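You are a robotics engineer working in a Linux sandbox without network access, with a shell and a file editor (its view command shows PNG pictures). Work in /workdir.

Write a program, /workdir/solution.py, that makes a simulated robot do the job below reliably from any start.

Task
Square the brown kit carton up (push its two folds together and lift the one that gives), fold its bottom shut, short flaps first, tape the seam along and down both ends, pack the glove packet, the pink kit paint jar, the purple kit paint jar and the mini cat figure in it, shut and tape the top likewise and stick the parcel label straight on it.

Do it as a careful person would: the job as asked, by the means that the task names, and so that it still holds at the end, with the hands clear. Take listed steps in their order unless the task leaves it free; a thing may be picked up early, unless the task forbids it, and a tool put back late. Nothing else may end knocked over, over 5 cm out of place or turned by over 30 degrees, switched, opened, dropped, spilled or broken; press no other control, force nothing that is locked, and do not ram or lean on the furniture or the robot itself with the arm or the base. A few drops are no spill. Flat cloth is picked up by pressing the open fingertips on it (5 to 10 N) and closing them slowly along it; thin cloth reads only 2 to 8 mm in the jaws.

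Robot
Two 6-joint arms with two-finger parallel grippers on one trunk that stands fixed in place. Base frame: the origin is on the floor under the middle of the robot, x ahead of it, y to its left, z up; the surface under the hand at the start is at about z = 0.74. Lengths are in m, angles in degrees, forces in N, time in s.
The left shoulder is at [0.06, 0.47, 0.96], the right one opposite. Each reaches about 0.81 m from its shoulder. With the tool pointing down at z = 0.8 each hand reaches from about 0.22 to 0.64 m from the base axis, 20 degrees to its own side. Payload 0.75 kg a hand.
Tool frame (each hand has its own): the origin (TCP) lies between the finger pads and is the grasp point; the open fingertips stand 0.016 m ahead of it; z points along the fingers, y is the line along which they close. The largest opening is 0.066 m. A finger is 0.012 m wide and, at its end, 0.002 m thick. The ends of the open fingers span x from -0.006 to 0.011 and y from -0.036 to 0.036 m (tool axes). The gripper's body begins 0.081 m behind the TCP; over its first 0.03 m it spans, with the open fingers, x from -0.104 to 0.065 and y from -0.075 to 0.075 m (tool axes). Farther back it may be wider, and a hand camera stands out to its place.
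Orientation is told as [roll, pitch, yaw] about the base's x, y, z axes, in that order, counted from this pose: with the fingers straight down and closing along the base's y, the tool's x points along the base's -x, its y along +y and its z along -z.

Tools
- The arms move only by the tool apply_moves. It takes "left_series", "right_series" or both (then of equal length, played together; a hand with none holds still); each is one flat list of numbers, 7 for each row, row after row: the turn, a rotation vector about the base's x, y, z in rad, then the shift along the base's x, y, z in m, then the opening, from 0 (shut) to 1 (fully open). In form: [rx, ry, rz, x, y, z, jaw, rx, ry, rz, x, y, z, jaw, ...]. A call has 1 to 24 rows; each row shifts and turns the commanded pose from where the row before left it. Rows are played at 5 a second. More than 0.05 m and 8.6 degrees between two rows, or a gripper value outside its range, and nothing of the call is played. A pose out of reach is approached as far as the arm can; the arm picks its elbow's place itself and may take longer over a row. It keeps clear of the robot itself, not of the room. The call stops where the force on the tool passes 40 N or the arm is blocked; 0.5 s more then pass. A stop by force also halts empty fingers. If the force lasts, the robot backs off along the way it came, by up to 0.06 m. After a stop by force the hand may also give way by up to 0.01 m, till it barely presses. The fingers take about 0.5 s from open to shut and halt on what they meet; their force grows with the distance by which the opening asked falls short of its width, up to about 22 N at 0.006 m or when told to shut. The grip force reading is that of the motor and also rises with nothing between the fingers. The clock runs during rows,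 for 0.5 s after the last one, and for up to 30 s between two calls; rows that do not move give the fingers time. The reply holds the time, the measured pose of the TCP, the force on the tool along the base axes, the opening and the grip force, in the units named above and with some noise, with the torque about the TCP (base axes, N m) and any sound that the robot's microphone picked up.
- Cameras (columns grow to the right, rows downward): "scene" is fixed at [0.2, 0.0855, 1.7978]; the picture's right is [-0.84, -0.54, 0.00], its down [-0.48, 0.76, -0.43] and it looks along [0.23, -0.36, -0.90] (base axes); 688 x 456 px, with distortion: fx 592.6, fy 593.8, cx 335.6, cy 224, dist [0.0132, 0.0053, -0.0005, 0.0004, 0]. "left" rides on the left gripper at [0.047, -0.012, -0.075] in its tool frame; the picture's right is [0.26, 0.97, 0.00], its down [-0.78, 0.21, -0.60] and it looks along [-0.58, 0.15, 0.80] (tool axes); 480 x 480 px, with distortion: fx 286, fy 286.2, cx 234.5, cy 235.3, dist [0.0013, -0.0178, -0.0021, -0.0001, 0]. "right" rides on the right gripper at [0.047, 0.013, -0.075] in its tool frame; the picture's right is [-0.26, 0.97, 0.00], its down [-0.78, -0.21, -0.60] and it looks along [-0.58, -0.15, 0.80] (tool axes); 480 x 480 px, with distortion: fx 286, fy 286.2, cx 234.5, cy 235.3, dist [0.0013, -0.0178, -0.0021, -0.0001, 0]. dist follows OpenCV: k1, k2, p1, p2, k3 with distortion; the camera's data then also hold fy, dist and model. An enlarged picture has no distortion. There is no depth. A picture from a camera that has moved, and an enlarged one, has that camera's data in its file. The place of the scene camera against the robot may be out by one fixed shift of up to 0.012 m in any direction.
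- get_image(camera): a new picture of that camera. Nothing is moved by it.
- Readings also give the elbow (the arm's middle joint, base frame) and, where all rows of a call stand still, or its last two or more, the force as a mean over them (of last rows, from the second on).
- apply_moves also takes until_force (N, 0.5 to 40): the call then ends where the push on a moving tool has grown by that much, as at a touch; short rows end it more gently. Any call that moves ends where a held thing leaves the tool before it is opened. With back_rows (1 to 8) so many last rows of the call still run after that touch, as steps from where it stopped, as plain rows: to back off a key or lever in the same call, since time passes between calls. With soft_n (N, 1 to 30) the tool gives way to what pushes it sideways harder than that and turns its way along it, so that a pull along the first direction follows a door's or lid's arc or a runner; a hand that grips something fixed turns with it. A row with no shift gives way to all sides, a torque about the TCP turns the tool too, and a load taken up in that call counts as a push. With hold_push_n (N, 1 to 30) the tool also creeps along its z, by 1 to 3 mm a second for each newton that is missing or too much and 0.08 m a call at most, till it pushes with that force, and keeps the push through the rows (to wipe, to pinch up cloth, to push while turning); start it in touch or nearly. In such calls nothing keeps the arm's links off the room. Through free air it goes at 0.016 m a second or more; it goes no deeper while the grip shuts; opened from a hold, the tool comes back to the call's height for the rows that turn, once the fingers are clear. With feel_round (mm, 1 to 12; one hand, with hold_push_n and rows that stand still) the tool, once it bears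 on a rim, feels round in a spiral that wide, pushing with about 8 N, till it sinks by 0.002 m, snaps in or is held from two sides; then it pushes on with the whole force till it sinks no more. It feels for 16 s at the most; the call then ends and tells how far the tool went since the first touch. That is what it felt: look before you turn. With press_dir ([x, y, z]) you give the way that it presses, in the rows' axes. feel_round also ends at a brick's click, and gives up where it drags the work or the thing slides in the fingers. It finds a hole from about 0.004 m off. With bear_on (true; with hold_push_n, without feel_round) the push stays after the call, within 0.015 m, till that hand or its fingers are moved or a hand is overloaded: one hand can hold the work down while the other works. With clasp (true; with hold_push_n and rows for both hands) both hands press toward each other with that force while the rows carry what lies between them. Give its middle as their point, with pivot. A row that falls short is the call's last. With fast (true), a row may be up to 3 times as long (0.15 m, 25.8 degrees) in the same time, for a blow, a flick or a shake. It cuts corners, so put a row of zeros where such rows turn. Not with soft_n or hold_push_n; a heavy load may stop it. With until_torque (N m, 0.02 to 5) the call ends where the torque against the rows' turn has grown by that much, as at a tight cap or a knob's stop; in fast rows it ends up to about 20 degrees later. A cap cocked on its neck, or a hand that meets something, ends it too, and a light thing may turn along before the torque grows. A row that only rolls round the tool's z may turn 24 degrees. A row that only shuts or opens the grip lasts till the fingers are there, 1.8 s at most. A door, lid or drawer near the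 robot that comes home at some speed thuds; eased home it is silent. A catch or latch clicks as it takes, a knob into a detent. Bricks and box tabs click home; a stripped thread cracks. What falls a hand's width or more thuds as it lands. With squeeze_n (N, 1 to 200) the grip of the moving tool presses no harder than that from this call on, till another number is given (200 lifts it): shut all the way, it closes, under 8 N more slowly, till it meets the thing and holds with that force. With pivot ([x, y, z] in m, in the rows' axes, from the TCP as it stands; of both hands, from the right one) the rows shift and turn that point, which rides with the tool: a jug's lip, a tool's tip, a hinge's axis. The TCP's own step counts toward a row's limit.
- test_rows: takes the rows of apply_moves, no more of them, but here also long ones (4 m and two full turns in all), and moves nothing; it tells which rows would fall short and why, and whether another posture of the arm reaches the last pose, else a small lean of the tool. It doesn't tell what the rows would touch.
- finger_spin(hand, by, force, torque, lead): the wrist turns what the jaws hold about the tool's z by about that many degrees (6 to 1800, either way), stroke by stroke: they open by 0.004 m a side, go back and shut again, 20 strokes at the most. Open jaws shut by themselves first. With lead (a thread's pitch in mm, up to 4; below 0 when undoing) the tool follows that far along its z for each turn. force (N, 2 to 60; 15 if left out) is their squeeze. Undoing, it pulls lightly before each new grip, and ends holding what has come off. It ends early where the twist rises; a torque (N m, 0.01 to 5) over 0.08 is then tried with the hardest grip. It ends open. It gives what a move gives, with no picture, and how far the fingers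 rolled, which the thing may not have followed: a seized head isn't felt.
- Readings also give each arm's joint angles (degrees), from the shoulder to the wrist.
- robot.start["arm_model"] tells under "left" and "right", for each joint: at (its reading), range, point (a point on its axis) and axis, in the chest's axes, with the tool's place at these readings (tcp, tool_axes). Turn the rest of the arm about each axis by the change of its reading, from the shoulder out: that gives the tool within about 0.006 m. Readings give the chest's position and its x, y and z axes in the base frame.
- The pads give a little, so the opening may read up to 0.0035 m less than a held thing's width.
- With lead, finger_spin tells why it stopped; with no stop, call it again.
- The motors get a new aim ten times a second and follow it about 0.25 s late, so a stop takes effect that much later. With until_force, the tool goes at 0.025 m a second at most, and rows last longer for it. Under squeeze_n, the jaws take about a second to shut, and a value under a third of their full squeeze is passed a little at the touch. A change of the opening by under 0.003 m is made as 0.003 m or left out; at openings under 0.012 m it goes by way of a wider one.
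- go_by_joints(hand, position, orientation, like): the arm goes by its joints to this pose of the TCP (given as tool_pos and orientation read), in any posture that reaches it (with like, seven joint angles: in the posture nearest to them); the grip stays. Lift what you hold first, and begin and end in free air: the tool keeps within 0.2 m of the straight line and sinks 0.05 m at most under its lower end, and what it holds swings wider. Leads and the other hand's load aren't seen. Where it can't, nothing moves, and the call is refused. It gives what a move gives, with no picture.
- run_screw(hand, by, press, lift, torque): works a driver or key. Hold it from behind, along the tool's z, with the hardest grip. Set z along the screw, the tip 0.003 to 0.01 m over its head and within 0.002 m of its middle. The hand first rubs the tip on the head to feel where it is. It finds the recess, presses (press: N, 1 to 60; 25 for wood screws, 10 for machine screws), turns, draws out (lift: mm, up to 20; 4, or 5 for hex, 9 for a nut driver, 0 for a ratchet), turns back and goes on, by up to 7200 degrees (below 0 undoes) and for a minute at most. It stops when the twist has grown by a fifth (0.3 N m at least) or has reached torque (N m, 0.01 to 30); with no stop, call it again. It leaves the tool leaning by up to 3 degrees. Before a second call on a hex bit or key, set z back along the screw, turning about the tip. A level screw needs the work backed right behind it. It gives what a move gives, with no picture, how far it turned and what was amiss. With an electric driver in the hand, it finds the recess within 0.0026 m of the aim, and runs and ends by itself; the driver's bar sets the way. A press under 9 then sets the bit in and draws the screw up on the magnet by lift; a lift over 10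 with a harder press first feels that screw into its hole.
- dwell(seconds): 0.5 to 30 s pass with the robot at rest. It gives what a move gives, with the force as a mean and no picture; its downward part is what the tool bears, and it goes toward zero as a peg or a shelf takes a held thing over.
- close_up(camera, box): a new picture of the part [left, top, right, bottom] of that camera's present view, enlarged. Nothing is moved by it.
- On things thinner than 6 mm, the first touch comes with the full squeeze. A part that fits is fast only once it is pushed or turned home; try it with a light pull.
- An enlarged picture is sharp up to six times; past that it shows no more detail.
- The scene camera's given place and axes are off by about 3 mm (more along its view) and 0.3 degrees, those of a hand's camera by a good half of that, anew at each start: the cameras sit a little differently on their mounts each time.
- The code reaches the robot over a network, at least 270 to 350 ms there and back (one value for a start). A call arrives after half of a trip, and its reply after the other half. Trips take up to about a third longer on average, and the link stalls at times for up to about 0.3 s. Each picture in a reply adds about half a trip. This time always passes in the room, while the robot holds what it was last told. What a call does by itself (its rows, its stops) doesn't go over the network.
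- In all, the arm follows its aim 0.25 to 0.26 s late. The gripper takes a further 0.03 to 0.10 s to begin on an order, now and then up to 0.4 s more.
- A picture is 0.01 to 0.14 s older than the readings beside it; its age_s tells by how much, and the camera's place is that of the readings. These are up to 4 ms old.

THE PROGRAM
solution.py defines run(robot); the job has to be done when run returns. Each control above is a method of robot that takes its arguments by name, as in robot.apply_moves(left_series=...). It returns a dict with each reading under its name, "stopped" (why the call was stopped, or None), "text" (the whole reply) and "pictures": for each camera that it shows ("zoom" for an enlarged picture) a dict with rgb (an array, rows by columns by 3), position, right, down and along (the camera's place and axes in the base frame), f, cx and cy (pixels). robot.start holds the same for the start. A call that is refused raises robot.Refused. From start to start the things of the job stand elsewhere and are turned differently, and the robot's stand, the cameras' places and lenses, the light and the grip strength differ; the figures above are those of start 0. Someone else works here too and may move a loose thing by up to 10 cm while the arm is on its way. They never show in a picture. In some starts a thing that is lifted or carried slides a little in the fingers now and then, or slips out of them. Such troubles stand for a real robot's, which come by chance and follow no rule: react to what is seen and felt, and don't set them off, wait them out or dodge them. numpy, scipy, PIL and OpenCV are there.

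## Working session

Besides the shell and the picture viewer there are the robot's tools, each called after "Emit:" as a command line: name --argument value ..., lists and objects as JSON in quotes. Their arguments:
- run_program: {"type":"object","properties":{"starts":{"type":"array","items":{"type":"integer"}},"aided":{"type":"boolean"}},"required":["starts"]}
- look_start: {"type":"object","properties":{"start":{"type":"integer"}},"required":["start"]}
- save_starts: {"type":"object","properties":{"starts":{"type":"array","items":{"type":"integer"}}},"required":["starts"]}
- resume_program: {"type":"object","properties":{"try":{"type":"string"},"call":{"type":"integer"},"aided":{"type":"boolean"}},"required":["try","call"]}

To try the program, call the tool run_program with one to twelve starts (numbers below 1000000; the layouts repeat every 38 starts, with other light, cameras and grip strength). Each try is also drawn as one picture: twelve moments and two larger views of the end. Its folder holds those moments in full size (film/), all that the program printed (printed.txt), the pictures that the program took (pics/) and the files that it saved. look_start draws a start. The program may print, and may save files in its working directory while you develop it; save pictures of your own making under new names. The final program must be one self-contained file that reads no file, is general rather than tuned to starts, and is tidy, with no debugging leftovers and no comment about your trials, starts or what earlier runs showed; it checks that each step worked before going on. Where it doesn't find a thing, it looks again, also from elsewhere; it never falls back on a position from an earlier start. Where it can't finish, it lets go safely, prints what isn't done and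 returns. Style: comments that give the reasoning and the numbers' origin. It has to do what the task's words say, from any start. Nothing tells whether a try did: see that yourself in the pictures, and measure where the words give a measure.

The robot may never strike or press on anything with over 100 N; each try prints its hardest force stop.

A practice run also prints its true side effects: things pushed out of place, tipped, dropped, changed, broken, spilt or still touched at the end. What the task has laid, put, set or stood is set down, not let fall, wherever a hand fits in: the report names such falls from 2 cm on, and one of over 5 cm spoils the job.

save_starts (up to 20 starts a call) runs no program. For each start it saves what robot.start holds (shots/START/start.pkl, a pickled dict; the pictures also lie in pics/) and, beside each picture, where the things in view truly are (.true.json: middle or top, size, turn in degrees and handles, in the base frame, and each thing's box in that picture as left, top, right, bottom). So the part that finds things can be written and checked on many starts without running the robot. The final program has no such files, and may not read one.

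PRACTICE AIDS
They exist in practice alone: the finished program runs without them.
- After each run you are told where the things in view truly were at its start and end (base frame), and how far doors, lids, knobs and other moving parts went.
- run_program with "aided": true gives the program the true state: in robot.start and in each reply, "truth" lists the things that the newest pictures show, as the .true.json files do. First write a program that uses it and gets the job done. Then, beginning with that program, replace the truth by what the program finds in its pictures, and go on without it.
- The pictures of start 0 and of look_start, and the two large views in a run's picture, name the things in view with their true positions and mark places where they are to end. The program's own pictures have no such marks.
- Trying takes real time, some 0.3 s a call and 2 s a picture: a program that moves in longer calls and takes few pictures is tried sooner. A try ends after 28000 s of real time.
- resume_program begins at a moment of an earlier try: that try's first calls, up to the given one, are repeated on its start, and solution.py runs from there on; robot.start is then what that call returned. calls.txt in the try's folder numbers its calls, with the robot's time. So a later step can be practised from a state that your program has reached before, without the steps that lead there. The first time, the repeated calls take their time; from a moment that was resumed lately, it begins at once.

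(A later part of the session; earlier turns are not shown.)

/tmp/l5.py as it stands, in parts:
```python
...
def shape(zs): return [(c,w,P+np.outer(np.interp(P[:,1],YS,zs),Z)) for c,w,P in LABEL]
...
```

View /workdir/runs/133_start278/film.png

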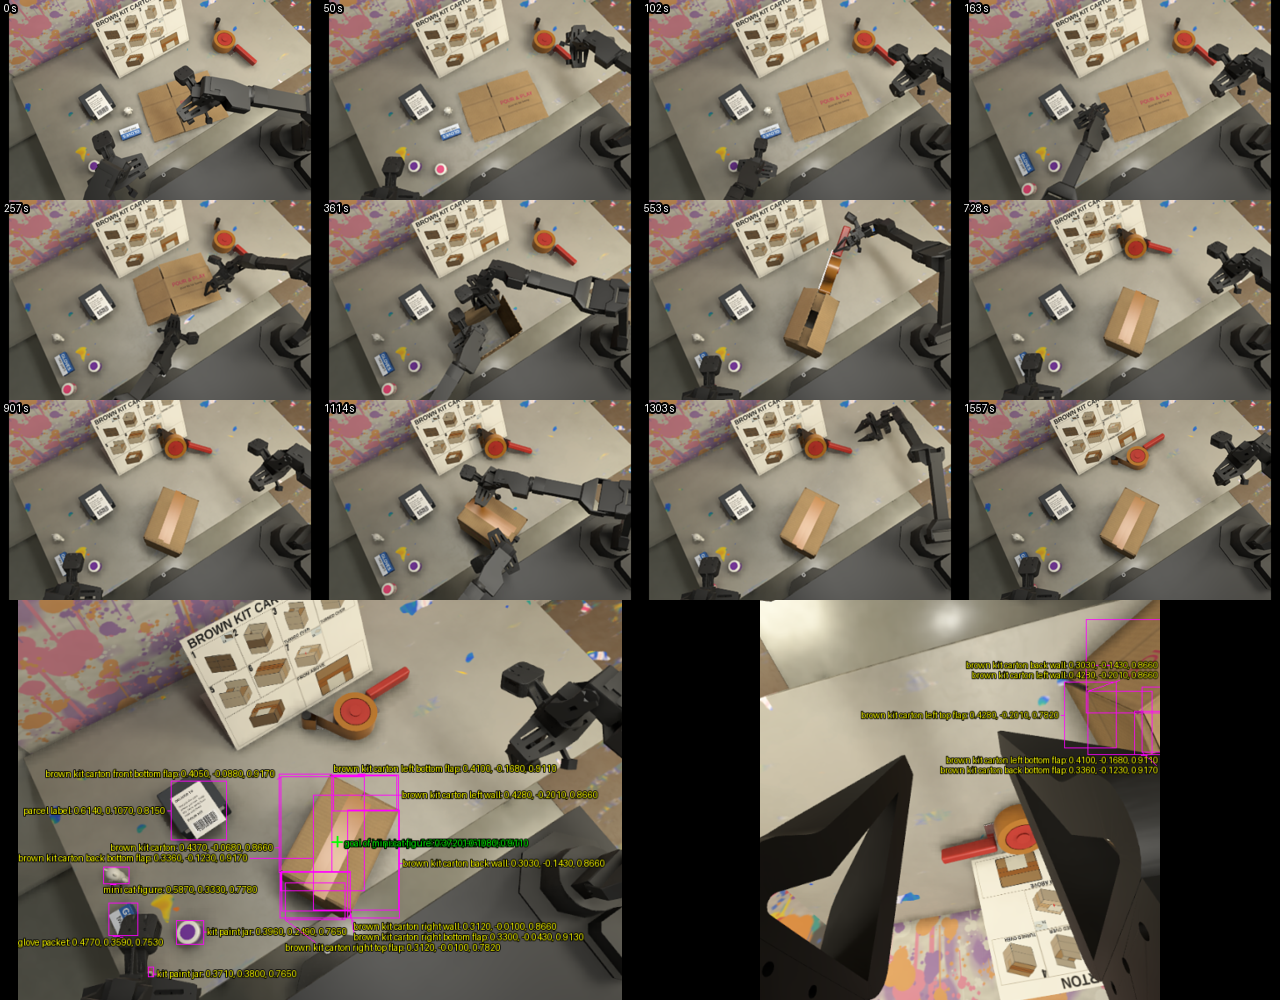

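```bash
cd /workdir && cmp solution.py old/final_133.py && ls runs | grep ^133 && ls runs/133_start269 runs/133_start269/film && ls runs/133_start269/pics | tail -8 && cat dev/pm.py
```

```text
133_start269
133_start270
133_start271
133_start272
133_start273
133_start274
133_start275
133_start276
133_start277
133_start278
runs/133_start269:
calls.txt
film
film.png
pics
printed.txt
solution.py

runs/133_start269/film:
00_0s.png
01_57s.png
02_136s.png
03_219s.png
04_341s.png
05_524s.png
06_716s.png
07_934s.png
08_1158s.png
09_1430s.png
10_1762s.png
11_2068s.png
864_zoom.json
864_zoom.png
921_zoom.json
921_zoom.png
925_right.json
925_right.png
935_zoom.json
935_zoom.png
import sys,glob,cv2,numpy as np
run,w,cols=sys.argv[1],int(sys.argv[2]),int(sys.argv[3]); ims=[]
for n in sys.argv[4:]:
    for f in sorted(glob.glob(f'/workdir/runs/{run}/pics/{n}*.png') or glob.glob(f'/workdir/runs/{run}/{n}*')):
        i=cv2.imread(f); i=cv2.resize(i,(w,int(i.shape[0]*w/i.shape[1])),interpolation=cv2.INTER_AREA); cv2.putText(i,f.split('/')[-1][:-4],(4,16),0,0.55,(0,255,255),2); ims.append(i)
rows=[]
for k in range(0,len(ims),cols):
    r=ims[k:k+cols]; R=np.zeros((max(i.shape[0] for i in r),cols*w,3),np.uint8)
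    for j,i in enumerate(r): R[:i.shape[0],j*w:(j+1)*w]=i
    rows.append(R)
cv2.imwrite('/workdir/v/a.png',np.vstack(rows))
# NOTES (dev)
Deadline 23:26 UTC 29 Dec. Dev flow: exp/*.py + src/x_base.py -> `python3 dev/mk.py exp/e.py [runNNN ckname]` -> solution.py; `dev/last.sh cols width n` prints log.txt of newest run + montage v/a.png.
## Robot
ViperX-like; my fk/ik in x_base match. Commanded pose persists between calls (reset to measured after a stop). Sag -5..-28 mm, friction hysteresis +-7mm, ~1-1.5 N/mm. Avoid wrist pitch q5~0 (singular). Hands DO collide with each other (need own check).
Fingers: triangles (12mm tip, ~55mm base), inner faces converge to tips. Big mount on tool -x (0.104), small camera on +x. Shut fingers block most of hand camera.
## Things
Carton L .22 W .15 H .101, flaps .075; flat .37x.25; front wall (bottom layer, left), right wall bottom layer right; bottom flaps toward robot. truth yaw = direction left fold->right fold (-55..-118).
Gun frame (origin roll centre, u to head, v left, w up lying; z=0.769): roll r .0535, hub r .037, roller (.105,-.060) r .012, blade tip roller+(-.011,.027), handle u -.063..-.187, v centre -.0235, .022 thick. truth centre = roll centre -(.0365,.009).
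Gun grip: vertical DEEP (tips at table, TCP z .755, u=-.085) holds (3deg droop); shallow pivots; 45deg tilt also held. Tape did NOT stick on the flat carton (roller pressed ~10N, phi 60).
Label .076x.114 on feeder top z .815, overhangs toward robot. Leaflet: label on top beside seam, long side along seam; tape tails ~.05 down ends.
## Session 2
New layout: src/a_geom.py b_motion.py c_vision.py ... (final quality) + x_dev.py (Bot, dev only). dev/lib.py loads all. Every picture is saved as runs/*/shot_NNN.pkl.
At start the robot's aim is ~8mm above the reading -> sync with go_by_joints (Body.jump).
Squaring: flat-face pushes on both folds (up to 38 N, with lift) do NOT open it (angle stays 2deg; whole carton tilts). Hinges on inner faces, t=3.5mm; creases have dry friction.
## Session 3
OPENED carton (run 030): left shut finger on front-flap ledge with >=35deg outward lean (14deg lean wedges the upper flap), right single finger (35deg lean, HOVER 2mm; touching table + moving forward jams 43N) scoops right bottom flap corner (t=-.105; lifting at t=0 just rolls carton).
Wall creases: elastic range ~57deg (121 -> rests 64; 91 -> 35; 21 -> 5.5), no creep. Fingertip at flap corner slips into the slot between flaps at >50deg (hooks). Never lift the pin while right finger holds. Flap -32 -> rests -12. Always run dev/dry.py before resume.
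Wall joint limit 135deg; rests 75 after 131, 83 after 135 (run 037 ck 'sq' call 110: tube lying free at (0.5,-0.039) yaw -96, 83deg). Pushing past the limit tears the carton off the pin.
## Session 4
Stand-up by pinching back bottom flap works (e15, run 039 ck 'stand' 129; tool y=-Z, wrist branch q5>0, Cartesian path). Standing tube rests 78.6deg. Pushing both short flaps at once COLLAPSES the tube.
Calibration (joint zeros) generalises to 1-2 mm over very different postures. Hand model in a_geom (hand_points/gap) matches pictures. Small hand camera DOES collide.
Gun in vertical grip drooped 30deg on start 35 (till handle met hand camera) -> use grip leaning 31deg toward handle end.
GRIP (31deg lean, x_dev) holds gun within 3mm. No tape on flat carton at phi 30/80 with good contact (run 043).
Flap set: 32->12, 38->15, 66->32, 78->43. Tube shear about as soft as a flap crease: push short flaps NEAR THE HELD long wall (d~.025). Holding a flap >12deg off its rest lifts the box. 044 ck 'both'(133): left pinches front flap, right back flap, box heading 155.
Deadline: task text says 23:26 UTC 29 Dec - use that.
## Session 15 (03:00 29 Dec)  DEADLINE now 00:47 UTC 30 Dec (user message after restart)
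batch 113 (44 min): 1 5 16 28 COMPLETE. 3/17/30 feeder push short (arm yields 35 mm), 10 edge-on flap misfit, 27 first flap sheared tube, 29 packet clipped feeder & stood on end, 34 label laying reach, 13 jar moved to (.684,-.026) out of reach. Slip starts: 0 28 30 36. A slipped thing not picked up again is reported "let fall".
## Session 19 (08:30 29 Dec) batch 121 aided: 31 32 34 35 37 14 15 30 6 + 3
- batch 121 (8/12): 31 pick reach; 32,41 find_box in seal_top; 30 cat to floor
- fixed: believes thresholds, can_follow in pick, cat parking (narrow grip, deeper, edge margin), lateral tape search. batch 122 aided: 31 30 14 114 116 119 123 127 136 142 147 150
- batch 122: 10/12 (31 cat narrow grip loop; 30 label 7 deg + gun out of reach) -> fixed: BENT_LABEL, misses/rank, GUN_HOLDS. dev/final.py builds the tidy solution.py. batch 123: UNAIDED tidy 220-231
- batch 123 unaided 8/12: 220 feeder not seen; 225 cat cannot be put in; 226 gun upside down; 229 final find_box (physically done); 228 cat lies in carton
- batch 127 unaided 8/9 (232-243; 233,240,242 not runnable): 234 tape does not stick to end
- 128: harness aided, press regulated by jaw width, second pass within 0.02
17:50 batch 130 (aided) 9/11; fixed: near flap pushed 14 mm from held wall, label seen in hand, hand-camera fallback. final_133.py = tidy build for unaided batch 133 (269-279)
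```

View /workdir/runs/133_start269/film.png

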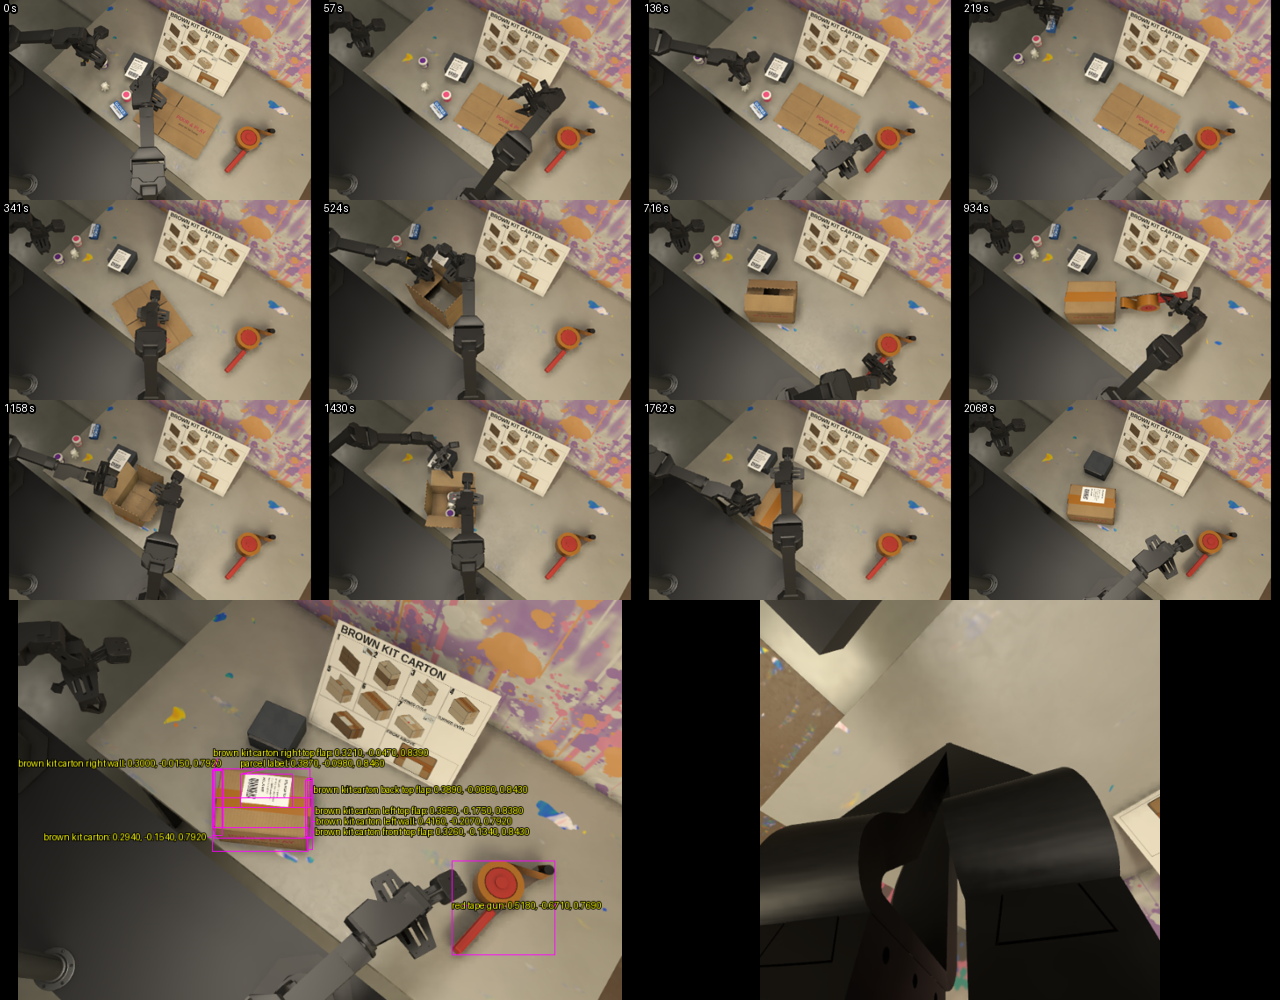

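```bash
cd /workdir && cat > dev/ends.py <<'EOF'
import sys,glob,cv2,numpy as np
run=sys.argv[1]
ds=sorted(glob.glob(f'/workdir/runs/{run}_start*'))
ims=[];zs=[]
for d in ds:
    fs=sorted(glob.glob(d+'/film/*.png'))
    a=cv2.imread(fs[0]);b=cv2.imread(fs[-1])
    m=cv2.addWeighted(a,.3,b,.7,0)
    m=cv2.resize(m,(516,342),interpolation=cv2.INTER_AREA)
    cv2.putText(m,d.split('_')[-1],(4,16),0,.6,(0,255,255),2)
    ims.append(m)
    z=sorted(glob.glob(d+'/pics/*_zoom.png'),key=lambda f:int(f.split('/')[-1].split('_')[0]))[-1]
    z=cv2.imread(z);z=cv2.resize(z,(516,int(z.shape[0]*516/z.shape[1])),interpolation=cv2.INTER_AREA)
    c=np.zeros((400,516,3),np.uint8);h=min(400,z.shape[0]);o=(z.shape[0]-h)//2;c[:h]=z[o:o+h]
    cv2.putText(c,d.split('_')[-1],(4,16),0,.6,(0,255,255),2);zs.append(c)
def grid(ims,cols=3):
    while len(ims)%cols: ims.append(np.zeros_like(ims[0]))
    return np.vstack([np.hstack(ims[k:k+cols]) for k in range(0,len(ims),cols)])
cv2.imwrite('/workdir/v/ends.png',grid(ims));cv2.imwrite('/workdir/v/zooms.png',grid(zs))
EOF
python3 dev/ends.py 133
```

```text
(no output)
```

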